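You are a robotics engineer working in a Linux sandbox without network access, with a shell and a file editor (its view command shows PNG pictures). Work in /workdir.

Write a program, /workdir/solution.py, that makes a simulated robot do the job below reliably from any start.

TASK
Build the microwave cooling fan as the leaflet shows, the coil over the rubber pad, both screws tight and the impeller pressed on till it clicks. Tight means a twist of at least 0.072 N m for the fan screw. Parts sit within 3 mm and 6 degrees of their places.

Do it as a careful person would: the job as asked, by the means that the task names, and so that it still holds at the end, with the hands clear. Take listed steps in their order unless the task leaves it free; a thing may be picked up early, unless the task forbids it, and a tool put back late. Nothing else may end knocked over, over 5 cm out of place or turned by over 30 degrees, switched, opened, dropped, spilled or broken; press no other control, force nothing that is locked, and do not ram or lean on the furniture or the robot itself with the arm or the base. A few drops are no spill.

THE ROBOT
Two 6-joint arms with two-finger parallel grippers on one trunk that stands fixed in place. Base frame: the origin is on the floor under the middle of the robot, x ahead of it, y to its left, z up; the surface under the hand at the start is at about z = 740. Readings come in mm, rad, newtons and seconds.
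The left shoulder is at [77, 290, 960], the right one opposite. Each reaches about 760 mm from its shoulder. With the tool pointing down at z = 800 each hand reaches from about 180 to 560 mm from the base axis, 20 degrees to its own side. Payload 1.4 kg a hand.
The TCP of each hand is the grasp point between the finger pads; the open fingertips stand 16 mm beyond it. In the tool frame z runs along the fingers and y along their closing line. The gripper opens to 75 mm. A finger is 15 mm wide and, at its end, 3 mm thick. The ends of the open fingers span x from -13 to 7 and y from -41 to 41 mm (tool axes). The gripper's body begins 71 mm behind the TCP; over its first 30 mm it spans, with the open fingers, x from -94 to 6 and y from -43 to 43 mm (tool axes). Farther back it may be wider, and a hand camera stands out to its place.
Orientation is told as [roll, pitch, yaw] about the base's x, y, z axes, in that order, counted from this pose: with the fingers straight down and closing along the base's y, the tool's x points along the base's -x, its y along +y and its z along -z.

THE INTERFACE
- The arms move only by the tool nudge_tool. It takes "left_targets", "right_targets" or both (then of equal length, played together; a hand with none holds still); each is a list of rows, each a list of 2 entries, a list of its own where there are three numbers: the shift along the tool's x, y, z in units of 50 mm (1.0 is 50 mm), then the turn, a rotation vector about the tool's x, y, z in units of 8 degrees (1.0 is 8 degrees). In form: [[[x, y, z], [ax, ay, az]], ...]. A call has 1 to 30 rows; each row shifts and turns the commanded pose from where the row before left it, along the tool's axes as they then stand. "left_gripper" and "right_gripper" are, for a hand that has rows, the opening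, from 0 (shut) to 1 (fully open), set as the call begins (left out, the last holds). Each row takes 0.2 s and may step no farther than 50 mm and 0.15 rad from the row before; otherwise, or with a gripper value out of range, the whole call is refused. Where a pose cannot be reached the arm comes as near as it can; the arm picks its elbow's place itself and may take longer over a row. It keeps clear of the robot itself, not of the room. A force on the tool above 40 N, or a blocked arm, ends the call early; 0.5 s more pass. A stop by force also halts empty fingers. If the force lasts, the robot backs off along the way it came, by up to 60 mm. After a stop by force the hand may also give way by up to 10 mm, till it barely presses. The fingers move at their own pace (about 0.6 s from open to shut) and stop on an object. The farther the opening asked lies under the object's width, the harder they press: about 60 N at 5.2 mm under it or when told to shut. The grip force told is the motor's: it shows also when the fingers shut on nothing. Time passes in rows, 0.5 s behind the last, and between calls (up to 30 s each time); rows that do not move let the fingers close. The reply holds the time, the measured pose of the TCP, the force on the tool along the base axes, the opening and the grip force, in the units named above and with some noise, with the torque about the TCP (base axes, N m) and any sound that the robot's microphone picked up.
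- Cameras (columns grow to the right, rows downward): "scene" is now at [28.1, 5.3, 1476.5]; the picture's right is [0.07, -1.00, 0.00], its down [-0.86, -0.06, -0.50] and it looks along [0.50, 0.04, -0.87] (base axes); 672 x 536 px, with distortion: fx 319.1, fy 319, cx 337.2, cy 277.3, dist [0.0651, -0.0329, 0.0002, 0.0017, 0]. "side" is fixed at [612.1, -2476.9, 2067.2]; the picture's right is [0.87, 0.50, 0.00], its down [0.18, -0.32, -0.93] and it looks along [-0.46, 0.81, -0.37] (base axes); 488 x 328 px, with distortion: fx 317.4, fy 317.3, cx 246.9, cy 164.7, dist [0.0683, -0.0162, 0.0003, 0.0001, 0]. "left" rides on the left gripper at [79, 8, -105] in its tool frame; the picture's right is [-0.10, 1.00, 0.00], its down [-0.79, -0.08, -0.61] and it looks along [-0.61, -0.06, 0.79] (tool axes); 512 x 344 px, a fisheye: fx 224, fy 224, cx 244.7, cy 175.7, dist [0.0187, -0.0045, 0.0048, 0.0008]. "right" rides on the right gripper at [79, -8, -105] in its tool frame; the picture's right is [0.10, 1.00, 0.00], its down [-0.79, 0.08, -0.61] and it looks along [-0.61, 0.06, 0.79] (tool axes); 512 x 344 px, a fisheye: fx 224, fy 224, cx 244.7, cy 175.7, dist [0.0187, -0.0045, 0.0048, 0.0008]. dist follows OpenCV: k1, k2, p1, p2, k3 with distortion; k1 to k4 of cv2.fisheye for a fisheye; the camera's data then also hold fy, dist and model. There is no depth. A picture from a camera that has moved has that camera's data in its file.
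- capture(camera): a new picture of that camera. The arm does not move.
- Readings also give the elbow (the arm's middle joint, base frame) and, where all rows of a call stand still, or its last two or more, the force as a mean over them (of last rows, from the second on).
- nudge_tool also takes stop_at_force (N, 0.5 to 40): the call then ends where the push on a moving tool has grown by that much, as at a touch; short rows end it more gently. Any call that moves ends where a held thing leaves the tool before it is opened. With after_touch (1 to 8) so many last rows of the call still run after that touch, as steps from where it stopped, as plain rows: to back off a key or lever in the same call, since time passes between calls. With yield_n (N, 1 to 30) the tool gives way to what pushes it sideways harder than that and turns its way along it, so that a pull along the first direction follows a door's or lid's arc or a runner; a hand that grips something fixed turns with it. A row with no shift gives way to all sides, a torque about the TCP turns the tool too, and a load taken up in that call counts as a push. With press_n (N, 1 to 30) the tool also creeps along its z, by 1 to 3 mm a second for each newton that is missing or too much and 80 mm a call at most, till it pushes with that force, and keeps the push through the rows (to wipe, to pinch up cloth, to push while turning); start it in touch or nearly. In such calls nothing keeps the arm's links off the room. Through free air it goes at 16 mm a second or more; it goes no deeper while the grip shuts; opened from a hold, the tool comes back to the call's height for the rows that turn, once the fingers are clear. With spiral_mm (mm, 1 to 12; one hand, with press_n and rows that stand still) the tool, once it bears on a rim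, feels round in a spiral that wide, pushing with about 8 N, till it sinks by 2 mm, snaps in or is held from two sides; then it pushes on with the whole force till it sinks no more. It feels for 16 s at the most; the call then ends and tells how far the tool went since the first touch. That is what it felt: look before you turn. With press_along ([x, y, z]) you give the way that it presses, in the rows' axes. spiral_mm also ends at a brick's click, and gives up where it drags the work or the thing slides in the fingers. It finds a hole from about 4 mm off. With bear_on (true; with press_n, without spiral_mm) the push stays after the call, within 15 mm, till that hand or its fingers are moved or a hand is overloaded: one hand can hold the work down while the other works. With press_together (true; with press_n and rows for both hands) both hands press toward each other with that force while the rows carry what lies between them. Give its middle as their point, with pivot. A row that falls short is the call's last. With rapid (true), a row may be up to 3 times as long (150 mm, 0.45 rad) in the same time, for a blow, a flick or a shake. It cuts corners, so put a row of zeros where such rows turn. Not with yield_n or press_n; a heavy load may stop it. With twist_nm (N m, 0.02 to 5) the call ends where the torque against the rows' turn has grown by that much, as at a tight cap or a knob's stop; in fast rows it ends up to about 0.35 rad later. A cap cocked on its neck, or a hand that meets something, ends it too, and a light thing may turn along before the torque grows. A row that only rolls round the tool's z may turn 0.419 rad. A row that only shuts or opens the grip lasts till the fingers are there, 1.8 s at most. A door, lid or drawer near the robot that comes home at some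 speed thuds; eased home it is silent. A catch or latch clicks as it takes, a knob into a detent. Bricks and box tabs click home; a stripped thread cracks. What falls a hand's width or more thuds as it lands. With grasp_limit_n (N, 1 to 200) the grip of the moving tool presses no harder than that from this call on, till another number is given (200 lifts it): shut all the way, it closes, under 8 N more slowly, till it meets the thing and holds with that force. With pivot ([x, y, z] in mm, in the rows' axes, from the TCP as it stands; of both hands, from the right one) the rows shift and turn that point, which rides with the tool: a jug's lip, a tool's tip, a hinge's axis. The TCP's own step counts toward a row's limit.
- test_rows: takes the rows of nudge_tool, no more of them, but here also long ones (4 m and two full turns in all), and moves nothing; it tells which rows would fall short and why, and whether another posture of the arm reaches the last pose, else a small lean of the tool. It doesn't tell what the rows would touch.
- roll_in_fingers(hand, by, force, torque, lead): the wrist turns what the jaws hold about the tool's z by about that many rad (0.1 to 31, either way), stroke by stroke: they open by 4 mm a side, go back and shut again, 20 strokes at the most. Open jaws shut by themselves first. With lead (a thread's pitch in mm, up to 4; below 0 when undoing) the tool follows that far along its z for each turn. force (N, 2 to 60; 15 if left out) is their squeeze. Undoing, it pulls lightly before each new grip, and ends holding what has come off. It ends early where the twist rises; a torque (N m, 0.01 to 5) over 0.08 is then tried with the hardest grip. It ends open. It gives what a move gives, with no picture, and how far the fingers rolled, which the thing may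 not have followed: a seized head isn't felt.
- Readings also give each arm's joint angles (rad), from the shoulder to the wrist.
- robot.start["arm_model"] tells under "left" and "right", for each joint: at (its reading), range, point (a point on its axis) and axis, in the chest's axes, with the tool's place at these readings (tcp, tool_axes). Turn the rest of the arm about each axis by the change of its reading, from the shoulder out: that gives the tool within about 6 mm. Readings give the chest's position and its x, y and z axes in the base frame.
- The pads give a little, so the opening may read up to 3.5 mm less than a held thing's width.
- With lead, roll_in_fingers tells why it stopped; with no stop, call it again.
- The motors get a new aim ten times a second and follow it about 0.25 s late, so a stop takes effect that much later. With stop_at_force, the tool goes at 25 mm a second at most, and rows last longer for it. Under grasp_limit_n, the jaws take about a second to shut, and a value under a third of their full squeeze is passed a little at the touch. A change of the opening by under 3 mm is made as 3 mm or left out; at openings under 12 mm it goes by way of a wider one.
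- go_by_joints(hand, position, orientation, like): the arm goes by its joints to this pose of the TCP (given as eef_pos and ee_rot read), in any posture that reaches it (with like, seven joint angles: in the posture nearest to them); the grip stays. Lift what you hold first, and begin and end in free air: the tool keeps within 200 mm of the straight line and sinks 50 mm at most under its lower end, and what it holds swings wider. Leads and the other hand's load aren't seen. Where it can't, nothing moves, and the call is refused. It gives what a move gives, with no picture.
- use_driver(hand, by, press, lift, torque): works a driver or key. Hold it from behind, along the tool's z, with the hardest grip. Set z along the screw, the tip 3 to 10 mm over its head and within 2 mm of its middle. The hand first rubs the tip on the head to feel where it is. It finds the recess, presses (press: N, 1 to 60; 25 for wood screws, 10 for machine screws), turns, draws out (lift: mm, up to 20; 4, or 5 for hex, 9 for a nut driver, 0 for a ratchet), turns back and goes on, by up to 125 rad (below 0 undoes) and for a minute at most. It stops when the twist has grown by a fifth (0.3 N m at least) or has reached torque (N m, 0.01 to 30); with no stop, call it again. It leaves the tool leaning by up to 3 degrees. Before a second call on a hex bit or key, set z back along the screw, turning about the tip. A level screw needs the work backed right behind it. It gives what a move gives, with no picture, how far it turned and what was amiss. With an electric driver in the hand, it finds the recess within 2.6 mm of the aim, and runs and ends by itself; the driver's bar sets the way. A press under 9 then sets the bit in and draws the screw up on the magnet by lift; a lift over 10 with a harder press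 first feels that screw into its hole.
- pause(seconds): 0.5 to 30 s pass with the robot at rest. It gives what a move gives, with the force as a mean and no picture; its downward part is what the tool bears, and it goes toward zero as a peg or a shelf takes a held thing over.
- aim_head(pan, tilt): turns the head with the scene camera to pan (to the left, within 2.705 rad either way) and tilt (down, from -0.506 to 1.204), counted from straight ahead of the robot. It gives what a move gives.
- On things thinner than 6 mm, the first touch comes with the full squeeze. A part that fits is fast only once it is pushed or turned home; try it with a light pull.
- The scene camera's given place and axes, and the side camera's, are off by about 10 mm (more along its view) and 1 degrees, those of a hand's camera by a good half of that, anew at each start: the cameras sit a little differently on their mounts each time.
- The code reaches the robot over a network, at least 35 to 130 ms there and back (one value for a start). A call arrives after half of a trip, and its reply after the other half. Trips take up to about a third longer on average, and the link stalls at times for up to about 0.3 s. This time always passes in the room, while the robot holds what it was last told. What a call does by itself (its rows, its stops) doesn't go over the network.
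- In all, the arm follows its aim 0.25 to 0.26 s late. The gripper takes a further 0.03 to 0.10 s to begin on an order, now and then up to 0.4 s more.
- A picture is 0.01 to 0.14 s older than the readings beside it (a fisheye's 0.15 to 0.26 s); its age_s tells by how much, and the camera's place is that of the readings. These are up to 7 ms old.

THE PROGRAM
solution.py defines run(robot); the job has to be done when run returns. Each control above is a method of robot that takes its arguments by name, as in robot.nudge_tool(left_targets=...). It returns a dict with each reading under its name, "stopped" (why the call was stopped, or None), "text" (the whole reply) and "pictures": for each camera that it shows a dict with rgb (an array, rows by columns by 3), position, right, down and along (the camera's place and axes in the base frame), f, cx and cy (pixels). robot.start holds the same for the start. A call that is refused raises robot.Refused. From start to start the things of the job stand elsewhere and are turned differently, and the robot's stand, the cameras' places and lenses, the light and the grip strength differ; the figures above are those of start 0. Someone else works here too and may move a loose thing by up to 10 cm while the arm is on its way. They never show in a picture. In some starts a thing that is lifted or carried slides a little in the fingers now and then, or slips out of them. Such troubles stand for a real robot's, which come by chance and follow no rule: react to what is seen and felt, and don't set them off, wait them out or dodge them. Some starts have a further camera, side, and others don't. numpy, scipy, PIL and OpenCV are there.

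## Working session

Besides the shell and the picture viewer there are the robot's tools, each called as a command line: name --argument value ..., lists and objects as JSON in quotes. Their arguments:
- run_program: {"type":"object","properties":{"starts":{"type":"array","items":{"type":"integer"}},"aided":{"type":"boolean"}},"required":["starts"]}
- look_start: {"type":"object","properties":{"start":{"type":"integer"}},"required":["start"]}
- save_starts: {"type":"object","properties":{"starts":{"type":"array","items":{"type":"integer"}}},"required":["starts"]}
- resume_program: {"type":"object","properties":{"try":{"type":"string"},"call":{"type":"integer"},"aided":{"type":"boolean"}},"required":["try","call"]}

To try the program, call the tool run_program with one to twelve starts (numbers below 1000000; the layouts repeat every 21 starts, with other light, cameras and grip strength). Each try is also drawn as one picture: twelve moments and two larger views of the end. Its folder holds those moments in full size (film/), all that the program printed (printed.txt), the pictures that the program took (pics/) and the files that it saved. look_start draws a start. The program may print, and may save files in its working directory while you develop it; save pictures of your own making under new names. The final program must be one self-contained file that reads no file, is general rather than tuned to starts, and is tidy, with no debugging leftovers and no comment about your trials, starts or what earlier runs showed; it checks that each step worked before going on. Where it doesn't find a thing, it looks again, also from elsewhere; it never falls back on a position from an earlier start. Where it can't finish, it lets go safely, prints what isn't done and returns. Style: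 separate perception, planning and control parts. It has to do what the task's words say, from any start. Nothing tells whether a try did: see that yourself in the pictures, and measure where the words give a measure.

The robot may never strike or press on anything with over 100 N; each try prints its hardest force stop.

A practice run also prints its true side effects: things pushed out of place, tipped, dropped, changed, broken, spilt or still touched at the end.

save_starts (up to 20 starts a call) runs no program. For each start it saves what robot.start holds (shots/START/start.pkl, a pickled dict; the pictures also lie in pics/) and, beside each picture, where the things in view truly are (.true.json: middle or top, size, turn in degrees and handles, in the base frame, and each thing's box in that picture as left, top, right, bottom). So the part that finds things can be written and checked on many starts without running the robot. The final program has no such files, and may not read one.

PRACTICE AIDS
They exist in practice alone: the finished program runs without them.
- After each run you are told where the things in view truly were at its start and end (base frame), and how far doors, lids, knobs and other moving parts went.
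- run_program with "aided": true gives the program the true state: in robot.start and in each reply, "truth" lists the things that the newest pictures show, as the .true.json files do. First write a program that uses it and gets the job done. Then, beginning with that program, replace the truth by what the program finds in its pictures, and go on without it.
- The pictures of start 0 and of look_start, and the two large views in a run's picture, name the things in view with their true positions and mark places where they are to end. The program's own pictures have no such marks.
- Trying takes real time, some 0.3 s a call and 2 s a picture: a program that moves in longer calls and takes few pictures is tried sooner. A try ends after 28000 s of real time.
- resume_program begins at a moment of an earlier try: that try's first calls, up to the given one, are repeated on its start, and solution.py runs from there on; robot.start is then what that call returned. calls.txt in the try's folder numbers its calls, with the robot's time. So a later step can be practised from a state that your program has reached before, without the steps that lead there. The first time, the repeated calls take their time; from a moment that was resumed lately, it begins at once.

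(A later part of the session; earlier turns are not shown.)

```bash
cd /workdir; ls; wc -l src/*.py; ls runs* 2>/dev/null | head; cat dev/st.py; cat dev/c.py
```

```text
build.sh
c1.pkl
c2.pkl
c3.pkl
claims
dev
dims.pkl
finger.pkl
imp.pkl
lay.py
mont.py
obs.pkl
pics
runs
shots
solution.py
src
src_024
start0
store
t.py
v
   161 src/00_head.py
   103 src/10_kin.py
   131 src/20_shapes.py
    69 src/22_hand.py
   216 src/24_parts.py
   253 src/30_picture.py
   141 src/35_map.py
   108 src/40_calib.py
   297 src/45_bench.py
   382 src/50_plan.py
    69 src/55_swing.py
   319 src/60_arm.py
   128 src/70_scout.py
   230 src/80_handle.py
   157 src/85_screw.py
   140 src/90_job.py
  2904 total
002_start1
004_start0
005_start0
006_start0
006_start1
006_start11
006_start13
007_start0
007_start7
008_start1
import sys,re,glob
for f in sorted(glob.glob(f'/workdir/runs/{sys.argv[1]}*/say.txt')):
    out=[]; last=''
    for l in open(f):
        n=lambda s:[float(x) for x in re.findall(r'-?\d+\.?\d*',s)]
        if ' PLAN ' in l and 'PLAN drag' not in l:
            m=re.search(r'PLAN (.*?) (left|right) (relay)?.*tilt (\S+) (\S+) J6 (\S+)',l); out.append('\n %s %s %s%s t%s/%s j%s:'%(l.split()[0],m[1][:6],m[2][0],' RELAY' if m[3] else '',m[4],m[5],m[6]))
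        elif 'contact above' in l: out.append('c%.1f'%n(l)[-1])
        elif 'trim miss' in l: v=n(l); out.append('| m%.1f d%.1f'%(v[1],v[2])); last='dip' if v[2]<3.5 else ''
        elif 'rub depth' in l: out.append('r%.1f'%n(l)[1])
        elif 'look: off' in l and last=='dip': out.append('L%.1f'%-n(l)[3]); last=''
        elif '] seat' in l: out.append('s%.1f'%n(l)[3])
        elif 'TROUBLE' in l: out.append('!'+l.strip().replace('TROUBLE the','')[:44])
    print(f.split('/')[3],*out)
# c.py RUN FROM TO [exclude regex]: the log between two call numbers
import sys,re,os,glob
run,a,b=sys.argv[1],int(sys.argv[2]),int(sys.argv[3]); ex=sys.argv[4] if len(sys.argv)>4 else r'^  ~|wrist|  land'
d='/workdir/runs/'+run; d=d if os.path.isdir(d) else glob.glob(d+'*')[0]
n=0
for l in open(d+'/say.txt'):
    m=re.search(r'\[(\d+)\]',l)
    if m and m.start()<14: n=int(m.group(1))
    if a<=n<=b and not re.search(ex,l): print(re.sub(' +',' ',l.rstrip())[:int(os.environ.get('W',170))])
```

```bash
cd /workdir; python dev/st.py 026_start | cut -c1-230
```

```text
026_start233 
 [68] gromme r t0.00/0.00 j-1.6: c0.6 c0.2 | m2.2 d0.0 r4.6 L3.8 | m0.4 d0.0 r3.2 L1.5 | m1.7 d1.3 r-0.2 L-1.7 | m0.5 d-1.3 r4.0 L2.6 | m1.1 d2.4 r-0.0 L-2.4 | m0.1 d-2.4 r4.0 L2.2 | m0.9 d0.0 r0.3 L-1.9 ![150]  grommet does not g
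 [158] gromme r t0.20/0.20 j-0.7: c0.3 | m0.2 d0.0 L8.1 s0.7 
 [184] gromme r t0.60/0.60 j-0.0: c-0.5 | m2.6 d0.0 r1.9 L0.8 | m0.4 d0.0 r3.4 L2.3 | m1.3 d1.3 r2.2 L2.1 | m0.5 d-1.3 r2.7 L1.5 | m2.0 d2.4 L10.3 s3.6 
 [243] flat b r t0.20/0.20 j0.9: c1.3 c0.3 | m1.5 d0.0 r-0.1 L-1.0 | m0.3 d0.0 L7.3 s1.7 
 [283] spacer r t0.10/0.10 j-0.9: c-1.8 | m0.0 d0.0 L7.9 s0.3 
 [307] spacer r t0.10/0.10 j-1.2: c-0.1 | m0.5 d0.0 ![325]  base is not where it was 
 [341] spacer r t0.30/0.30 j-1.0: c-0.1 c-0.4 L-17.8 | m0.3 d0.0 r1.1 L-0.1 | m0.3 d0.0 L8.2 s-0.2 
 [376] rotor r t0.60/0.60 j0.0: | m1.0 d0.0 L2.3 | m0.9 d0.0 r1.9 L0.8 | m0.2 d1.3 L8.1 s-0.5 
 [424] stator l RELAY t0.01/0.00 j-1.5: 
 [442] stator r t0.10/0.23 j-1.5: | m0.5 d0.0 L11.2 s0.9 
 [468] spacer r t0.40/0.40 j0.0: c1.3 c0.5 | m0.5 d0.0 r9.9 L9.2 s1.5 
 [503] spacer l RELAY t0.50/0.50 j0.1: c2.1 c0.3 
 [528] spacer r t0.40/0.40 j-1.0: c-1.0 | m2.1 d0.0 r0.6 L-0.7 | m0.3 d0.0 L10.7 s2.1 
 [565] blue b r RELAY t0.70/0.70 j0.8: 
 [567] blue b r RELAY t0.70/0.71 j0.7: c-0.5 c-0.4 c-0.1 
 [596] blue b r t0.40/0.40 j-0.8: c2.0 c0.0 | m0.4 d0.0 r-0.1 L-1.6 | m0.4 d0.0 L10.6 s3.8 s-0.5 
 [634] screw r t0.60/0.78 j0.9: 
 [636] screw r t0.60/0.78 j0.7: c6.1 c-0.5 | m0.2 d0.0 r8.6 L9.7 
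 [668] screw r RELAY t0.50/0.50 j-0.3: 
 [670] screw r RELAY t0.50/0.50 j-0.2: c-1.8 c-0.1 c0.1 ![693]  fingers do not come down round the sc 
 [696] screw r RELAY t0.70/0.70 j-0.5: c-0.8 ![704]  fingers did not get hold of the screw 
 [707] screw r RELAY t0.60/0.60 j-0.7: 
 [709] screw r RELAY t0.70/0.70 j-0.7: c-0.1 c0.0 c0.0 ![737]  fingers do not come down round the sc 
 [740] screw r RELAY t0.60/0.60 j-0.6: c-0.4 
 [758] screw r t0.60/0.78 j-0.9: c3.1 | m0.4 d0.0 r8.2 L8.1 ![1122]  right arm was stopped: stopped in ro ![1128]  base is not where it was
026_start242 
 [69] gromme l t0.10/0.10 j1.1: c2.0 | m0.4 d0.0 L10.3 s0.7 
 [93] gromme l t0.00/0.00 j-1.6: c1.1 | m0.2 d0.0 L9.9 s1.6 
 [116] flat b l t0.00/0.00 j-0.9: c0.3 | m0.4 d0.0 r12.4 L12.3 s3.1 
 [139] spacer l t0.10/0.10 j1.6: c-0.1 | m0.3 d0.0 L13.3 s0.9 
 [162] spacer l t0.30/0.30 j-0.4: c-0.7 | m0.1 d0.0 L10.8 s1.1 
 [184] rotor l t0.20/0.20 j-0.9: | m0.4 d0.0 L11.1 s1.1 
 [206] stator l RELAY t0.01/0.03 j-0.8: 
 [219] stator l t0.00/0.14 j1.6: | m0.3 d0.0 L11.3 s0.1 
 [241] spacer l t0.00/0.00 j0.3: c0.7 | m0.4 d0.0 L11.6 s2.4 
 [264] spacer l RELAY t0.70/0.70 j-0.5: c8.6 c6.7 c6.2 ![291]  fingers do not come down round the sp 
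 [294] spacer l RELAY t0.60/0.60 j-0.9: c1.4 c0.1 
 [318] spacer l t0.00/0.00 j0.8: c-1.4 | m0.3 d0.0 L12.4 s0.2 
 [341] blue b l t0.40/0.40 j0.0: c-0.5 | m0.9 d0.0 r-2.9 L-2.9 | m1.2 d0.0 r13.5 L13.2 s1.0 
 [375] screw l RELAY t0.00/0.00 j-0.4: c-0.2 
 [391] screw l t0.60/0.78 j1.6: 
 [394] screw l t0.60/0.78 j1.9: c1.3 | m0.1 d0.0 r8.1 L8.2 
 [416] screw l RELAY t0.20/0.20 j1.1: c-0.6 
 [432] screw l t0.60/0.78 j1.6: 
 [435] screw l RELAY t0.20/0.20 j-1.2: c-0.4 
 [452] screw l t0.60/0.78 j-1.1: c1.7 | m0.4 d0.0 r0.1 L0.8 | m0.2 d0.0 r4.4 L4.5 | m0.3 d1.3 r-0.1 L0.2 | m0.4 d-1.3 L8.7 
 [922] collar l t0.60/0.60 j-0.8: c6.2 c4.6 | m0.1 d0.0 L10.6 s2.1 
 [956] impell r t0.20/0.20 j-1.6: | m0.6 d0.0 L6.2
026_start245 
 [68] gromme r t0.30/0.30 j1.5: c0.7 | m1.3 d0.0 r-1.7 L-2.0 | m0.3 d0.0 L12.4 s0.9 
 [99] gromme r t0.60/0.60 j-0.1: c0.9 c-0.3 | m0.2 d0.0 r12.9 L12.8 s0.5 
 [131] flat b r t0.40/0.40 j-0.3: c-0.9 c0.4 | m0.9 d0.0 L7.9 s-0.4 
 [160] spacer r t0.30/0.30 j1.3: c-0.5 | m0.1 d0.0 L9.6 s2.0 
 [186] spacer r t0.50/0.50 j-0.8: c0.4 | m0.4 d0.0 L10.4 s0.8 
 [208] rotor r t0.50/0.50 j-0.3: | m0.2 d0.0 r-1.8 L-1.1 | m0.4 d0.0 L7.9 s0.7 
 [234] stator r t0.41/0.40 j-0.1: ![236]  stator is not where it was 
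 [244] stator r t0.50/0.45 j-0.7: | m1.9 d0.0 r2.5 L2.9 | m0.8 d0.0 r1.5 L1.5 | m0.9 d1.3 r-0.5 L-0.2 | m0.4 d-1.3 L6.0 s1.9 
 [303] spacer r t0.50/0.50 j-0.2: c0.8 | m0.3 d0.0 r11.2 L11.8 s-0.4 
 [327] spacer l RELAY t0.76/0.76 j0.0: c-1.3 c0.1 
 [351] spacer r t0.50/0.50 j-1.0: c-0.5 | m0.3 d0.0 L9.1 s1.8 
 [374] blue b r t0.40/0.40 j0.5: c-0.2 | m0.8 d0.0 L10.7 s1.1 s1.1 s1.1 s1.0 
 [408] screw r RELAY t0.10/0.10 j-0.1: c-0.5 c-0.3 
 [433] screw r t0.60/0.78 j1.3: 
 [435] screw r t0.60/0.78 j1.6: c0.7 | m0.3 d0.0 r9.1 L9.2 
 [457] screw r RELAY t0.60/0.60 j-0.1: 
 [459] screw r RELAY t0.60/0.60 j0.4: c1.4 c-0.4 
 [483] screw r t0.60/0.78 j1.0: c0.9 | m0.2 d0.0 r8.2 L8.7 
 [976] collar r t0.40/0.40 j-0.8: c-1.4 c0.1 | m0.2 d0.0 L10.3 s1.9 
 [1005] impell r t0.50/0.50 j0.1: | m1.1 d0.0 L6.9
026_start249 
 [67] gromme l t0.60/0.60 j1.3: c-0.6 c-0.1 c-0.1 | m0.5 d0.0 r11.1 L11.4 s-0.1 
 [113] gromme l t0.50/0.50 j0.0: c-0.9 c-0.1 | m0.3 d0.0 r0.8 L1.5 | m0.4 d0.0 L6.6 s0.2 
 [149] flat b l t0.50/0.50 j1.2: c0.4 | m1.1 d0.0 L10.9 s-0.0 
 [174] spacer l t0.60/0.60 j1.2: c0.9 | m0.1 d0.0 L7.2 s1.3 
 [195] spacer l t0.50/0.50 j1.4: c-0.2 | m0.3 d0.0 L7.5 s1.7 
 [218] rotor l t0.60/0.60 j0.9: | m0.4 d0.0 L7.0 s0.5 
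 [239] stator l RELAY t0.02/0.04 j0.2: 
 [253] stator l t0.61/0.60 j1.0: ![261]  fingers did not get hold of the stato 
 [264] stator l RELAY t0.03/0.03 j-0.6: 
 [276] stator l t0.61/0.60 j0.9: | m0.3 d0.0 r0.2 L0.7 | m0.2 d0.0 r-0.3 L0.2 | m0.7 d1.3 r-0.6 L-0.3 | m0.3 d-1.3 r0.1 L0.3 | m0.8 d2.4 r-0.7 L0.1 | m0.8 d-2.4 r0.2 L0.6 | m0.5 d0.0 r-0.6 L-0.2 ![354]  stator does not go onto the
 [362] stator r t0.61/0.60 j-0.2: | m1.0 d0.0 r-0.1 L0.5 | m0.4 d0.0 r-0.2 L0.1 | m0.3 d1.3 r-0.4 L0.1 | m0.4 d-1.3 r0.3 L0.8 | m0.9 d2.4 r0.1 L-0.2 | m0.7 d-2.4 r0.3 L0.4 | m0.4 d0.0 r-0.7 L0.2 ![435]  stator does not go onto the
 [443] stator l RELAY t0.10/0.10 j-0.7: 
 [458] stator l t0.70/0.56 j1.3: ![468]  base is not where it was 
 [484] stator l t0.70/0.56 j-1.1: | m1.4 d0.0 L10.8 s0.2 
 [514] spacer l t0.60/0.60 j1.4: c0.1 | m0.7 d0.0 L12.5 s1.6 
 [539] spacer r t0.60/0.60 j0.1: c-0.9 c0.1 | m0.2 d0.0 r1.0 L1.2 | m0.2 d0.0 L5.2 s-0.3 
 [577] blue b l RELAY t0.00/0.00 j-0.3: c0.3 
 [593] blue b l t0.70/0.70 j0.8: c0.2 | m0.4 d0.0 L13.3 s1.1 s1.9 s1.6 s1.6 
 [628] screw r RELAY t0.00/0.00 j-1.2: ![631]  screw is not where it was 
 [639] screw l RELAY t0.20/0.20 j0.7: c0.2 
 [658] screw l t0.60/0.78 j1.2: c1.5 ![670]  base is not where it was 
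 [686] screw l t0.60/0.78 j-1.5: c-0.9 | m0.6 d0.0 r1.2 L0.8 | m0.4 d0.0 r1.0 L1.5 | m0.3 d1.3 r5.8 L9.3 
 [732] screw r RELAY t0.50/0.50 j-0.9: c0.2 
 [751] screw l t0.60/0.78 j-1.5: c0.1 | m0.3 d0.0 r8.4 L8.5
026_start250 
 [70] gromme r t0.40/0.40 j0.1: c1.8 c0.3 | m0.4 d0.0 r13.1 L12.4 s1.6 
 [101] gromme l t0.50/0.50 j0.1: c-0.9 | m0.3 d0.0 r14.7 L14.9 s1.4 
 [128] flat b l t0.40/0.40 j0.3: c0.2 c-0.3 | m0.6 d0.0 r11.1 L10.7 s-0.1 
 [159] spacer r t0.20/0.20 j1.4: c0.7 | m0.4 d0.0 L9.5 s1.4 
 [183] spacer l t0.20/0.20 j-1.3: c0.5 | m0.1 d0.0 L7.8 s1.9 
 [206] rotor r t0.50/0.50 j-0.0: | m0.3 d0.0 L8.4 s1.0 
 [226] stator l RELAY t0.72/0.73 j0.3: c-0.5 
 [244] stator r t0.10/0.23 j1.0: | m0.8 d0.0 L8.2 s-1.0 
 [271] spacer r t0.40/0.40 j0.2: c-1.0 | m0.4 d0.0 L9.9 s1.8 
 [299] spacer l t0.30/0.30 j0.0: c0.9 c0.1 | m0.3 d0.0 L6.8 s2.8 
 [333] blue b r t0.20/0.20 j-0.0: c-0.5 | m0.5 d0.0 r-3.2 L-3.5 | m1.3 d0.0 L16.5 s3.8 s4.1 s4.0 s-0.3 
 [376] screw r RELAY t0.20/0.20 j0.8: 
 [378] screw r RELAY t0.00/0.00 j0.7: 
 [380] screw r RELAY t0.20/0.20 j0.8: c-0.3 c0.3 
 [404] screw l t0.60/0.78 j1.1: 
 [407] screw l t0.60/0.78 j0.8: c7.2 c6.3 c7.4 ![428]  fingers do not come down round the sc 
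 [431] screw l RELAY t0.00/0.00 j1.0: c0.6 
 [447] screw l t0.60/0.78 j-1.2: c0.5 | m0.2 d0.0 L9.0 
 [471] screw r RELAY t0.60/0.60 j0.1: 
 [474] screw r RELAY t0.50/0.50 j0.3: c-1.1 
 [490] screw l t0.60/0.78 j-1.4: c-0.1 | m0.4 d0.0 r10.0 L8.9 
 [991] collar r t0.60/0.60 j-0.3: c-0.5 c0.1 | m4.0 d0.0 L6.8 s1.6 
 [1028] impell r t0.20/0.20 j1.6: | m3.3 d0.0 r-1.1 L-1.8 | m0.2 d0.0 L6.6
026_start251 
 [68] gromme l t0.20/0.20 j-1.3: c-1.0 | m0.7 d0.0 L10.5 s1.8 
 [94] gromme r t0.50/0.50 j-0.8: c-0.0 | m0.2 d0.0 r-0.3 L-0.7 | m0.2 d0.0 r0.7 L-0.3 | m0.3 d1.3 r0.7 L0.4 | m0.3 d-1.3 L5.9 s1.1 
 [144] flat b l t0.50/0.50 j-1.1: c0.5 c0.1 | m0.5 d0.0 r-0.2 L-0.8 | m0.9 d0.0 L10.6 s0.9 
 [183] spacer l t0.30/0.30 j-1.4: c-0.5 | m0.3 d0.0 L7.6 s2.5 
 [206] spacer r t0.50/0.50 j-0.9: c-0.3 | m0.3 d0.0 L6.1 s0.5 
 [231] rotor l t0.50/0.50 j0.7: | m0.3 d0.0 L6.7 s0.4 
 [252] stator l t0.30/0.46 j0.6: | m0.5 d0.0 L2.3 | m0.4 d0.0 L5.0 s2.7 
 [282] spacer r t0.30/0.30 j-0.5: c0.7 | m0.3 d0.0 L9.5 s1.8 
 [305] spacer l t0.50/0.50 j0.0: c0.4 c-0.2 | m0.3 d0.0 L12.7 s0.8 
 [339] blue b r t0.50/0.50 j-0.9: c-1.1 ![348]  right arm was stopped: stopped in row 
 [351] blue b l t0.50/0.49 j0.8: c3.2 c-0.1 | m0.2 d0.0 L10.3 s0.8 
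 [387] screw l RELAY t0.00/0.00 j-0.3: c-1.8 
 [403] screw r t0.60/0.78 j1.5: c0.9 | m0.4 d0.0 r11.2 L10.2 
 [427] screw r RELAY t0.10/0.10 j-0.0: 
 [429] screw r RELAY t0.20/0.20 j0.2: 
 [431] screw r RELAY t0.20/0.20 j0.1: c-1.0 c0.1 
 [452] screw r t0.60/0.78 j1.5: c0.7 | m0.3 d0.0 r2.8 L8.4 ![662]  left hand has lost its hold ![768]  fingers have missed the screw's head
026_start252 
 [77] gromme r t0.40/0.40 j-0.9: c2.5 c-0.5 | m0.2 d0.0 r12.4 L13.1 s1.9 
 [107] gromme l RELAY t0.70/0.70 j-0.2: 
 [110] gromme l RELAY t0.70/0.70 j0.0: c-0.2 c-0.1 c0.4 
 [146] gromme r t0.40/0.40 j0.0: c1.0 | m0.7 d0.0 L10.3 s0.8 
 [171] flat b r t0.40/0.40 j1.3: c0.8 ![180]  right hand has lost its hold 
 [190] flat b r t0.50/0.50 j-1.7: c-0.2 | m0.4 d0.0 L8.6 s1.5 
 [212] spacer r t0.40/0.40 j-1.4: c-0.3 | m0.4 d0.0 L10.2 s1.4 
 [235] spacer r t0.50/0.50 j-0.6: c0.2 | m0.4 d0.0 L6.6 s2.9 
 [260] rotor r t0.50/0.50 j-1.4: | m0.2 d0.0 L9.4 s1.6 
 [280] stator l RELAY t0.10/0.13 j-0.0: 
 [294] stator r t0.30/0.43 j-0.0: | m1.2 d0.0 r10.2 L11.4 s0.1 
 [317] spacer r t0.50/0.50 j-1.5: c-0.1 c-0.0 | m0.2 d0.0 L9.3 s-0.0 
 [345] spacer r t0.50/0.50 j-0.2: c0.4 | m0.3 d0.0 L10.5 s1.0 
 [370] blue b r t0.30/0.30 j-0.3: c1.3 c-0.1 | m0.5 d0.0 L6.9 s5.1 s5.0 s4.6 s4.6 ![405]  blue bridge does not go home 
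 [414] blue b r t0.40/0.40 j-0.0: c-1.2 c-0.3 | m0.4 d0.0 L11.3 s1.7 s1.8 s1.6 s1.8 
 [452] screw r RELAY t0.20/0.20 j0.3: 
 [454] screw r RELAY t0.20/0.20 j0.3: 
 [456] screw r RELAY t0.20/0.20 j0.3: c-1.2 ![465]  fingers did not get hold of the screw 
 [468] screw r RELAY t0.30/0.30 j0.0: 
 [470] screw r RELAY t0.50/0.50 j0.2: 
 [472] screw r RELAY t0.50/0.50 j0.1: 
 [474] screw r RELAY t0.40/0.40 j-0.3: c-0.6 
 [491] screw r t0.60/0.78 j-0.9: 
 [493] screw r t0.60/0.78 j1.3: c2.7 | m0.4 d0.0 r-1.8 L-0.6 | m0.2 d0.0 r-1.0 L-0.7 | m0.2 d1.3 r-1.0 L-0.3 | m0.3 d-1.3 L10.1 ![534]  screw has passed beside its hole 
 [542] screw r t0.60/0.78 j-1.5: c-1.2 | m0.3 d0.0 r-0.0 L-0.1 | m0.1 d0.0 r8.5 L10.1 
 [574] screw r RELAY t0.20/0.20 j-0.1: 
 [576] screw r RELAY t0.20/0.20 j0.5: 
 [578] screw r RELAY t0.20/0.20 j-0.3: 
 [580] screw r RELAY t0.20/0.20 j-0.0: 
 [582] screw r RELAY t0.20/0.20 j0.6: 
 [584] screw r RELAY t0.20/0.20 j-0.3: 
 [586] screw r RELAY t0.20/0.20 j0.3: 
 [588] screw r RELAY t0.20/0.20 j-0.6: ![590]  screw is not where it was 
 [598] screw r RELAY t0.50/0.50 j0.3: ![600]  screw is not where it was 
 [608] screw r RELAY t0.40/0.40 j-0.0: 
 [610] screw r RELAY t0.40/0.40 j0.1: 
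 [612] screw r RELAY t0.30/0.30 j0.1: 
 [614] screw r RELAY t0.20/0.20 j1.0: 
 [616] screw r t0.60/0.78 j1.4: 
 [618] screw r RELAY t0.20/0.20 j0.4: 
 [620] screw r RELAY t0.10/0.10 j1.0: ![622]  screw is not where it was 
 [630] screw r RELAY t0.50/0.50 j-0.1: 
 [632] screw r RELAY t0.50/0.50 j0.1: ![634]  screw is not where it was 
 [642] screw r RELAY t0.20/0.20 j0.2: 
 [644] screw r RELAY t0.10/0.10 j-1.6: 
 [646] screw r RELAY t0.50/0.50 j-0.4: 
 [648] screw r RELAY t0.60/0.60 j0.1: 
 [650] screw r RELAY t0.20/0.20 j0.2: c-0.4 c0.3 ![665]  fingers did not get hold of the screw 
 [668] screw r RELAY t0.10/0.10 j-1.6: ![670]  screw is not where it was
026_start255 
 [69] gromme l t0.00/0.00 j-1.5: c0.1 | m0.4 d0.0 r15.1 L14.8 s2.1 
 [94] gromme r t0.00/0.00 j1.6: c0.7 | m0.1 d0.0 L6.9 s0.1 
 [119] flat b l t0.40/0.40 j0.4: ![122]  flat bridge is not where it was 
 [129] flat b l t0.40/0.40 j0.1: c1.7 c0.4 | m0.3 d0.0 L7.9 s3.6 
 [157] spacer l t0.20/0.20 j0.7: c-1.3 | m0.3 d0.0 r14.3 L14.8 s1.7 
 [183] spacer r t0.00/0.00 j-1.5: c-0.3 | m0.4 d0.0 L8.1 s1.5 
 [206] rotor l t0.60/0.60 j0.1: | m0.3 d0.0 L8.5 s0.1 
 [233] stator l RELAY t0.05/0.17 j-0.8: 
 [245] stator r t0.50/0.37 j-0.1: | m1.2 d0.0 r8.8 L6.3 s3.1 
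 [269] spacer l t0.50/0.50 j-0.0: c-0.1 | m0.2 d0.0 r1.0 L1.5 | m0.2 d0.0 L8.3 s0.2 
 [302] spacer l t0.60/0.60 j0.7: c-0.6 c0.2 | m0.1 d0.0 L9.1 s1.3 
 [332] blue b l t0.40/0.40 j-0.5: c-0.3 | m0.8 d0.0 L10.8 s4.9 s0.7 
 [360] screw r t0.60/0.78 j0.8: c1.5 | m0.4 d0.0 L7.7 
 [386] screw r RELAY t0.50/0.50 j0.4: 
 [388] screw r RELAY t0.50/0.50 j0.4: c-0.7 c-0.4 
 [412] screw l t0.60/0.78 j0.9: 
 [415] screw l t0.60/0.78 j1.3: c1.1 | m0.4 d0.0 r8.5 L8.0 ![642]  fingers have missed the screw's head ![687]  fingers have missed the screw's head 
 [879] collar r t0.60/0.60 j-0.0: c-0.2 | m0.3 d0.0 L13.0 s-2.2 
 [904] impell r t0.40/0.40 j-0.0: | m0.3 d0.0 L6.1
026_start257 
 [69] gromme r t0.20/0.20 j1.6: c1.9 | m0.1 d0.0 L11.1 s1.4 
 [90] gromme l t0.50/0.50 j-0.0: c1.6 c0.3 | m0.8 d0.0 r12.6 L15.2 s1.8 
 [127] flat b l t0.30/0.30 j-0.1: c1.0 | m0.2 d0.0 L8.8 s1.0 
 [150] spacer l t0.00/0.00 j-1.4: c0.2 | m0.4 d0.0 L9.5 s2.5 
 [173] spacer r t0.30/0.30 j-0.0: c0.1 | m0.2 d0.0 L10.4 s2.5 
 [196] rotor l t0.10/0.10 j-1.4: | m0.4 d0.0 r-0.9 L-1.7 | m0.4 d0.0 L11.1 s0.7 
 [225] stator l t0.20/0.40 j-0.2: | m2.6 d0.0 L6.5 s0.8 
 [247] spacer l t0.30/0.30 j-0.1: c-0.3 c0.3 | m0.6 d0.0 L9.6 s3.0 
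 [283] spacer r t0.50/0.50 j-0.1: ![286]  spacer is not where it was 
 [294] spacer r t0.10/0.10 j1.4: c-0.0 | m0.4 d0.0 L11.3 s1.6 
 [316] blue b r t0.30/0.30 j1.4: c-0.8 | m0.6 d0.0 L5.5 s4.6 s4.4 s4.3 s4.3 ![346]  blue bridge does not go home 
 [355] blue b r t0.00/0.00 j1.5: c0.3 | m0.5 d0.0 L10.6 s4.8 s4.7 s5.1 s1.3 
 [388] screw l RELAY t0.00/0.00 j0.4: 
 [391] screw l RELAY t0.00/0.00 j0.1: c0.7 
 [407] screw l t0.60/0.78 j-1.2: c-0.4 ![419]  base is not where it was 
 [436] screw l t0.60/0.78 j-1.4: c-0.7 | m0.4 d0.0 r9.3 L9.7 
 [460] screw r RELAY t0.20/0.20 j-0.4: ![463]  screw is not where it was 
 [471] screw r t0.60/0.78 j-0.4: c3.2 | m1.0 d0.0 r-0.2 L0.1 | m0.4 d0.0 r-0.7 L0.0 | m0.3 d1.3 r-0.6 L0.0 | m0.4 d-1.3 r-0.4 L-0.2 | m0.5 d2.4 r9.1 L9.1 
 [804] collar r t0.50/0.50 j-0.6: c-1.6 c-0.1 c0.1 | m0.2 d0.0 L11.8 s0.5 
 [846] impell r t0.00/0.00 j0.7: | m0.4 d0.0 L4.6
026_start258 
 [77] gromme l t0.50/0.50 j-0.1: c3.6 c-0.6 | m0.3 d0.0 L8.3 s1.1 
 [110] gromme l RELAY t0.70/0.70 j-0.1: c0.9 c-0.0 
 [136] gromme l t0.50/0.50 j1.3: c0.8 | m0.4 d0.0 r8.8 L9.0 s0.6 
 [160] flat b l t0.40/0.40 j0.9: c-0.1 | m0.4 d0.0 L7.9 s0.5 
 [182] spacer l t0.40/0.40 j1.4: c-0.1 | m0.3 d0.0 r-1.6 L-1.4 | m0.1 d0.0 L11.2 s0.7 
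 [213] spacer l t0.50/0.50 j1.2: c-0.1 | m0.2 d0.0 r-1.1 L-1.0 | m0.7 d0.0 L7.2 s2.2 
 [247] rotor l t0.50/0.50 j1.1: | m0.1 d0.0 L10.7 s1.6 
 [268] stator l RELAY t0.03/0.00 j1.0: 
 [270] stator l RELAY t0.10/0.14 j0.8: 
 [283] stator r t0.70/0.56 j-0.4: | m1.0 d0.0 r7.7 L7.3 s-0.6 
 [307] spacer l t0.40/0.40 j-0.1: c-0.3 | m0.5 d0.0 L12.6 s0.4 
 [331] spacer l RELAY t0.70/0.70 j-0.1: c0.7 c0.1 
 [355] spacer l t0.50/0.50 j0.7: c-0.1 | m0.1 d0.0 r-0.8 L-1.0 | m0.7 d0.0 L7.9 s1.3 
 [388] blue b r RELAY t0.40/0.40 j0.1: c0.9 
 [403] blue b l t0.40/0.40 j0.7: c0.7 | m1.0 d0.0 L10.3 s2.3 s1.8 s1.3 s1.3 
 [437] screw r t0.60/0.78 j-1.7: c1.4 | m0.1 d0.0 r-1.2 L-0.9 | m0.6 d0.0 r0.2 L-0.5 | m0.1 d1.3 r8.7 L9.0 
 [479] screw r RELAY t0.20/0.20 j0.4: 
 [481] screw l RELAY t0.10/0.10 j-1.0: c-0.4 
 [498] screw r t0.60/0.78 j1.4: c1.9 | m0.2 d0.0 r1.2 L0.7 | m0.1 d0.0 r1.2 L0.2 | m0.7 d1.3 r1.2 L0.1 | m1.5 d-1.3 r0.8 L0.2 | m0.4 d2.4 r0.8 L0.3 | m0.5 d-2.4 r1.2 L0.2 | m0.9 d0.0 r0.7 L-0.3 ![577]  screw does not go onto the b
 [589] screw r RELAY t0.00/0.00 j1.4: c-1.6 
 [604] screw l t0.60/0.78 j-1.6: c-0.1 | m0.5 d0.0 r-1.0 L-0.8 | m1.1 d0.0 r-0.6 L-0.8 | m0.1 d1.3 r-1.3 L-0.9 | m0.5 d-1.3 r9.0 L8.4 ![647]  screw has passed beside its hole 
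 [655] screw l RELAY t0.00/0.00 j-1.5: c-0.9 
 [670] screw r t0.60/0.78 j1.4: c1.7 | m0.5 d0.0 r4.8 L9.2 ![1048]  fingers have missed the screw's head
026_start268 
 [67] gromme r t0.50/0.50 j-0.9: c2.0 c0.1 | m0.3 d0.0 r0.3 L0.1 | m0.2 d0.0 r0.4 L0.2 | m0.4 d1.3 r0.8 L0.3 | m0.6 d-1.3 r1.2 L-1.1 | m0.4 d2.4 r-0.6 L-0.9 | m0.3 d-2.4 r6.4 L7.0 s26.3 s12.2 s7.4 s1.2 
 [147] gromme r t0.40/0.40 j-0.1: c0.1 | m0.1 d0.0 L6.5 s0.9 
 [171] flat b l RELAY t0.13/0.21 j-1.4: 
 [186] flat b l t0.40/0.40 j-1.6: c2.7 c-0.4 | m0.7 d0.0 r-1.7 L-0.8 | m0.4 d0.0 L7.6 s1.1 
 [222] spacer l t0.50/0.50 j1.2: c-0.1 | m0.3 d0.0 L7.0 s1.4 
 [246] spacer l t0.30/0.30 j0.6: c2.8 | m0.1 d0.0 L8.2 s2.7 
 [267] rotor l t0.50/0.50 j1.2: | m0.3 d0.0 r-4.2 L-3.7 | m0.2 d0.0 L7.4 s1.8 
 [294] stator r t0.40/0.54 j-1.0: | m0.7 d0.0 L8.7 s0.4 
 [317] spacer l t0.60/0.60 j0.1: c-2.6 c-0.1 c0.2 | m0.2 d0.0 L10.0 s0.5 
 [353] spacer r t0.50/0.50 j0.0: c-0.3 | m0.3 d0.0 L10.9 s1.0 
 [376] blue b r t0.50/0.50 j-0.6: c1.8 c0.2 | m0.4 d0.0 r-2.9 L-3.2 | m0.7 d0.0 L11.4 s2.4 s1.3 s0.9 
 [420] screw r RELAY t0.00/0.00 j1.4: c-0.2 
 [437] screw r t0.60/0.78 j1.4: 
 [440] screw r t0.60/0.78 j1.0: c1.2 | m0.1 d0.0 r8.2 L7.8 
 [463] screw l RELAY t0.20/0.20 j-0.2: 
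 [466] screw l RELAY t0.20/0.20 j0.1: c-0.1 
 [482] screw r t0.60/0.78 j1.6: c-1.2 | m0.5 d0.0 L8.6 ![614]  base is not where it was ![722]  fingers have missed the screw's head ![937]  left hand has lost its hold
```

```bash
cd /workdir; cat src/85_screw.py; cat src/90_job.py
```

```text
class Screwing:
    """Turns a standing screw down with the fingers, till the wrist feels that it is tight."""

    WIDE = 22.0
    MOST_TURN = 75.0
    # Twists (N m): the first sign of the seat, what is aimed at to be safely over the leaflet's 0.072,
    # and what a tight screw must bear at once under a fresh grip.
    SEATING = 0.04
    TIGHT = 0.12
    FIRM = 0.085

    def __init__(self, crew, screw):
        self.crew, self.bench, self.screw = crew, crew.bench, screw
        self.swing = plan_screwing(crew.arms, crew.bench, screw)
        if self.swing is None:
            raise Failed("no hand can turn the screw where it stands")
        self.arm, self.stance = self.swing.arm, self.swing.joints
        self.foot = apply(self.bench.base.frame, np.r_[screw.frame[:2, 3], BRIDGE_TOP])
        self.touching = -np.inf
        self.idle_moments = []
        say(now(), 'SWING', self.arm.side, self.swing.rolls[[0,-1]], np.array(self.swing.info)) #DBG

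    @property
    def path(self):
        return wrist_path(self.arm, self.stance, self.foot, self.swing.rolls)

    @property
    def twist(self):
        """The twist on the fingers, beyond what the wrist's friction shows in free strokes."""
        return self.arm.moment - np.mean(self.idle_moments)

    @property
    def clearance(self):
        """How high the fingertips are over the bridge."""
        return self.arm.lowest - self.foot[2]

    @property
    def turn_left(self):
        """How far the screw has yet to be turned at the least, by the count of the strokes so far."""
        return (self.screw.frame[2, 3] - SCREW_HOME) / THREAD_PITCH * 2 * np.pi

    def look(self):
        """Finds the screw's axis."""
        base = self.bench.sight_base(self.arm.photograph())
        if base is None:
            raise Gone(self.bench.base)
        self.foot = apply(base, np.r_[self.screw.frame[:2, 3], BRIDGE_TOP])

    def come_round(self):
        """Brings the open fingers down round the head, and feels what it takes to turn the wrist there."""
        arm, tool = self.arm, self.arm.calibration.tool(self.swing.joints)
        self.crew.approach(arm, raised(arm.calibration, tool, 36), self.WIDE)
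        self.look()
        tool = moved(tool, self.foot - apply(tool, SCREW_PAD))
        tool = moved(tool, (self.foot[2] + 4.5 - Hand.lowest(tool, SCREW_OPENING)) * UP)
        arm.land(raised(arm.calibration, tool, 12), tool, speed=60)
        self.stance = arm.joints
        self.look()
        self.wind_back()
        for stretch in np.array_split(self.path[1:], 3):
            arm.sweep(stretch)
            self.idle_moments.append(arm.moment)
        say('    idle', self.idle_moments) #DBG

    def wind_back(self):
        """Opens the fingers and brings them to the start of a stroke, round the head."""
        arm, path, motors = self.arm, self.path, self.arm.motors
        arm.sweep(path[:max(np.searchsorted(path[:, 5], arm.joints[5] - 0.04), 1)][::-1], SCREW_OPENING)
        arm.slack.learn_creep(arm.motors - motors)
        self.stance = arm.joints
        arm.trim(arm.calibration.tool(self.path[0]), SCREW_PAD, 1.8, span=3.0, tries=2, level=True)
        self.back = np.r_[(apply(arm.tool, SCREW_PAD) - self.foot)[:2], self.clearance] #DBG

    def come_down(self, height=0.0):
        """Lowers the open fingers to this height over the bridge, or till they touch it."""
        arm = self.arm
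        for _ in range(3):
            above = self.clearance
            if above < (height + 1.5 if height else self.touching + 0.9):
                return
            arm.dip(SCREW_PAD, apply(arm.tool, SCREW_PAD)[2] - above + height, 0.0 if height else 8.0, SCREW_OPENING - 3.1)
            arm.ease()
            self.stance = arm.joints
            if not height and not 1.5 < self.clearance < above - 0.5:
                self.touching = self.clearance
            say('      down', now(), '%.1f -> %.1f'%(above, self.clearance)) #DBG

    def turn(self, path, opening=None, press=0.0):
        """Turns the head between the shut fingers, and counts how far the screw has come down."""
        arm, before = self.arm, self.arm.tool
        arm.sweep(path, opening, press)
        if arm.opening < 5.5:
            raise Slipped("the fingers have missed the screw's head")
        turned = rotation_vector(arm.tool[:3, :3] @ before[:3, :3].T)[2]
        self.screw.frame = moved(self.screw.frame, turned / (2 * np.pi) * THREAD_PITCH * UP)

    def run_down(self, starting):
        """A quick stroke, pressing while the thread is to take. Returns whether the screw ran freely."""
        arm = self.arm
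        self.wind_back()
        self.come_down(4.0 * starting)
        self.turn(self.path[1:], 0, 6.0 * starting)
        say('   ', now(), 't%.0f'%arm.reply['t'], 'back', self.back.round(1), 'end', (apply(arm.tool, SCREW_PAD) - self.foot)[:2].round(1), 'held %.1f'%arm.opening, 'low %.1f'%self.clearance, 'twist %.3f'%self.twist, 'left %.1f'%self.turn_left, screws(arm.robot)) #DBG
        closing = unit(arm.tool[:3, 1] * (1, 1, 0))
        self.foot = self.foot + 0.3 * closing * ((apply(arm.tool, SCREW_PAD) - self.foot) @ closing)
        if self.twist < self.SEATING:
            self.idle_moments.append(arm.moment)
        return self.twist < self.TIGHT

    def tighten(self, enough):
        """A stroke in short steps, till the twist is enough. Returns how far it went then, or None if it stayed less."""
        arm, twists = self.arm, []
        self.wind_back()
        self.come_down()
        arm.grip(0)
        stance, axis, roll = arm.joints, apply(arm.tool, SCREW_PAD), arm.joints[5] + 0.07
        while roll < self.swing.rolls[-1] + 0.05:
            self.turn(wrist_path(arm, stance, axis, [roll]))
            twists.append(self.twist)
            say('     tighten', now(), self.back.round(1) if len(twists)==1 else '', 'roll %.2f twist %.3f held %.1f low %.1f left %.1f'%(arm.joints[5]-stance[5], self.twist, arm.opening, self.clearance, self.turn_left), screws(arm.robot)) #DBG
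            if sum(twists[-2:]) > 2 * enough or sum(twists[-5:]) > 4.2 * enough:
                return roll - stance[5]
            roll += 0.25 if twists[-1] < self.SEATING else 0.12 if twists[-1] < 0.7 * enough else 0.04
        return None

    def turn_home(self):
        """Quick strokes while the head is surely off its seat, then careful ones till a fresh grip finds it tight."""
        stroke, free, resisted, slips = np.ptp(self.swing.rolls), True, False, 0
        for count in range(int(self.MOST_TURN / stroke)):
            try:
                if free and self.turn_left > stroke + 5.0:
                    free = self.run_down(starting=self.turn_left > 30.0)
                else:
                    went = self.tighten(self.FIRM if resisted else self.TIGHT)
                    if resisted and went is not None and went < 0.45:
                        return
                    resisted = went is not None
                    free = not resisted
                slips = 0
            except Slipped:
                slips, self.touching = slips + 1, -np.inf
                say('    SLIP', now()) #DBG
                if slips > 2:
                    raise
                self.arm.ease()
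                self.arm.release(SCREW_OPENING)
                self.look()
        raise Failed("the screw does not get tight")

    def run(self):
        self.come_round()
        self.turn_home()
        self.arm.ease()
        self.arm.release(self.WIDE - 4)
        self.arm.rise(42)


# ======================================================================
# The job
# ======================================================================

ATTEMPTS = 6


def survey(crew):
    crew.wake()
    crew.glance()
    crew.tour()


def gather(crew):
    for _ in range(6):
        transfer = plan_gathering(crew.arms, crew.bench)
        if transfer is None:
            return
        say(now(), 'PLAN drag', transfer.grasp.thing.part.name, transfer.grasp.arm.side, 'cost %.1f'%transfer.cost, transfer.grasp.thing.middle, 'tilt %.2f'%(np.pi-lean(transfer.grasp.tool))) #DBG
        if hover(crew, transfer.grasp):
            drag(transfer.grasp, transfer.goal)


def fetch(crew, slot):
    """Gets a part for this slot into a hand. Returns the arm and the pose in which the part is to end."""
    bench, detours = crew.bench, 0
    for _ in range(8):
        if not any(thing.part is slot.part for thing in bench.loose):
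            crew.seek(slot.part)
        transfer = plan_fetch(crew.arms, bench, slot, detours)
        if transfer is None:
            raise Failed(f"no {slot.part.name} lies within reach")
        grasp = transfer.grasp
        say(now(), 'PLAN', slot.part.name, grasp.arm.side, 'relay '+grasp.thing.part.name if transfer.relay else '', 'cost %.1f'%transfer.cost, grasp.thing.middle, 'tilt %.2f %.2f'%(np.pi-lean(grasp.tool), np.pi-lean(transfer.goal@inverse(grasp.held))), 'J6 %.1f %.1f'%tuple(grasp.arm.calibration.joints(np.array([grasp.tool,transfer.goal@inverse(grasp.held)]))[0][:,5]), 'bend %.2f %.2f'%(grasp.bend,grasp.arm.kinematics.bend(grasp.arm.calibration.joints(transfer.goal@inverse(grasp.held))[0])), 'grip', grasp.grip and grasp.grip.width) #DBG
        if not hover(crew, grasp):
            continue
        if grasp.grip is None:
            drag(grasp, transfer.goal)
            continue
        pick(bench, grasp)
        if not transfer.relay:
            return grasp.arm, (plan_fitting([present_grasp(grasp.arm)], slot, bench, bench.relief()) or transfer).goal
        set_down(crew, grasp.arm, transfer.goal)
        detours += grasp.thing.part is slot.part
    raise Failed(f"the {slot.part.name} could not be taken up")


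def fill(crew, slot):
    if len(crew.bench.built) == LEAFLET.index(slot):
        arm, goal = fetch(crew, slot)
        Fitting(crew, arm, slot, goal).run()


def tighten(crew, slot):
    Screwing(crew, crew.bench.built[LEAFLET.index(slot)]).run()


def list_steps():
    """The leaflet's steps with their wording. The screws are tightened once both stand in their holes."""
    steps = [(f"fit the {slot.part.name}", fill, slot) for slot in LEAFLET]
    screws = [slot for slot in LEAFLET if slot.part is SCREW]
    after = LEAFLET.index(screws[-1]) + 1
    return steps[:after] + [("tighten a screw", tighten, slot) for slot in screws] + steps[after:]


def get_clear(crew):
    """Lifts the working hand, with its load, off whatever it is at."""
    arm = crew.working
    arm.ease()
    if arm.load is None:
        arm.release(arm.opening + RELEASE_ROOM)
    points = Hand.finger_points(round(arm.opening)) if arm.load is None else arm.load.points
    points = apply(arm.tool, points)
    below = max(crew.bench.relief().widened(12.0)[BENCH.cells(points)].max(), TABLE_Z)
    arm.rise(np.clip(below + 20 - points[:, 2].min(), 15, 130), speed=60)


def recover(crew, trouble):
    """After a mishap: gets the hand clear and empty, and finds again what is no longer where it was."""
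    arm, bench, lost = crew.working, crew.bench, None
    if arm:
        if arm.load and (isinstance(trouble, Slipped) or arm.opening < arm.load.least_opening):
            lost = arm.load.at(arm.tool)
            arm.release(lost.part.grips[0].width + RELEASE_ROOM)
        arm.mishaps.append(arm.joints)
        get_clear(crew)
    if isinstance(trouble, Gone) and trouble.thing is bench.base:
        crew.seek_base()
    elif isinstance(trouble, Gone):
        lost = trouble.thing
        bench.remove(lost)
    for arm in crew.arms:
        if arm.load:
            set_down(crew, arm, plan_parking(arm, bench))
    if lost:
        crew.seek(lost.part, lost.middle)


def persist(crew, step, *arguments):
    """Does a step, starting it anew after each mishap."""
    trouble = None
    for _ in range(ATTEMPTS):
        try:
            if trouble:
                recover(crew, trouble)
            return step(crew, *arguments)
        except Failed as failure:
            print(f"Trouble: {failure}.")
            say(now(), 'TROUBLE', failure); report(crew.arms[0].robot) #DBG
            trouble = failure
    raise trouble


def stand_down(crew):
    """Puts down whatever is still held, and brings the hands to the robot's sides."""
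    try:
        if crew.working:
            get_clear(crew)
        for arm in crew.arms:
            if arm.load:
                set_down(crew, arm, plan_parking(arm, crew.bench))
        crew.withdraw()
    except Failed as failure:
        print(f"The hands could not be withdrawn: {failure}.")


def run(robot):
    crew, steps = Crew(robot), list_steps()
    try:
        survey(crew)
        persist(crew, gather)
        while steps:
            persist(crew, *steps[0][1:])
            steps.pop(0)
        print("The fan is built.")
    except Failed as failure:
        print(f"Given up, as {failure}. Not done: {'; '.join(wording for wording, *_ in steps)}.")
    stand_down(crew)
```

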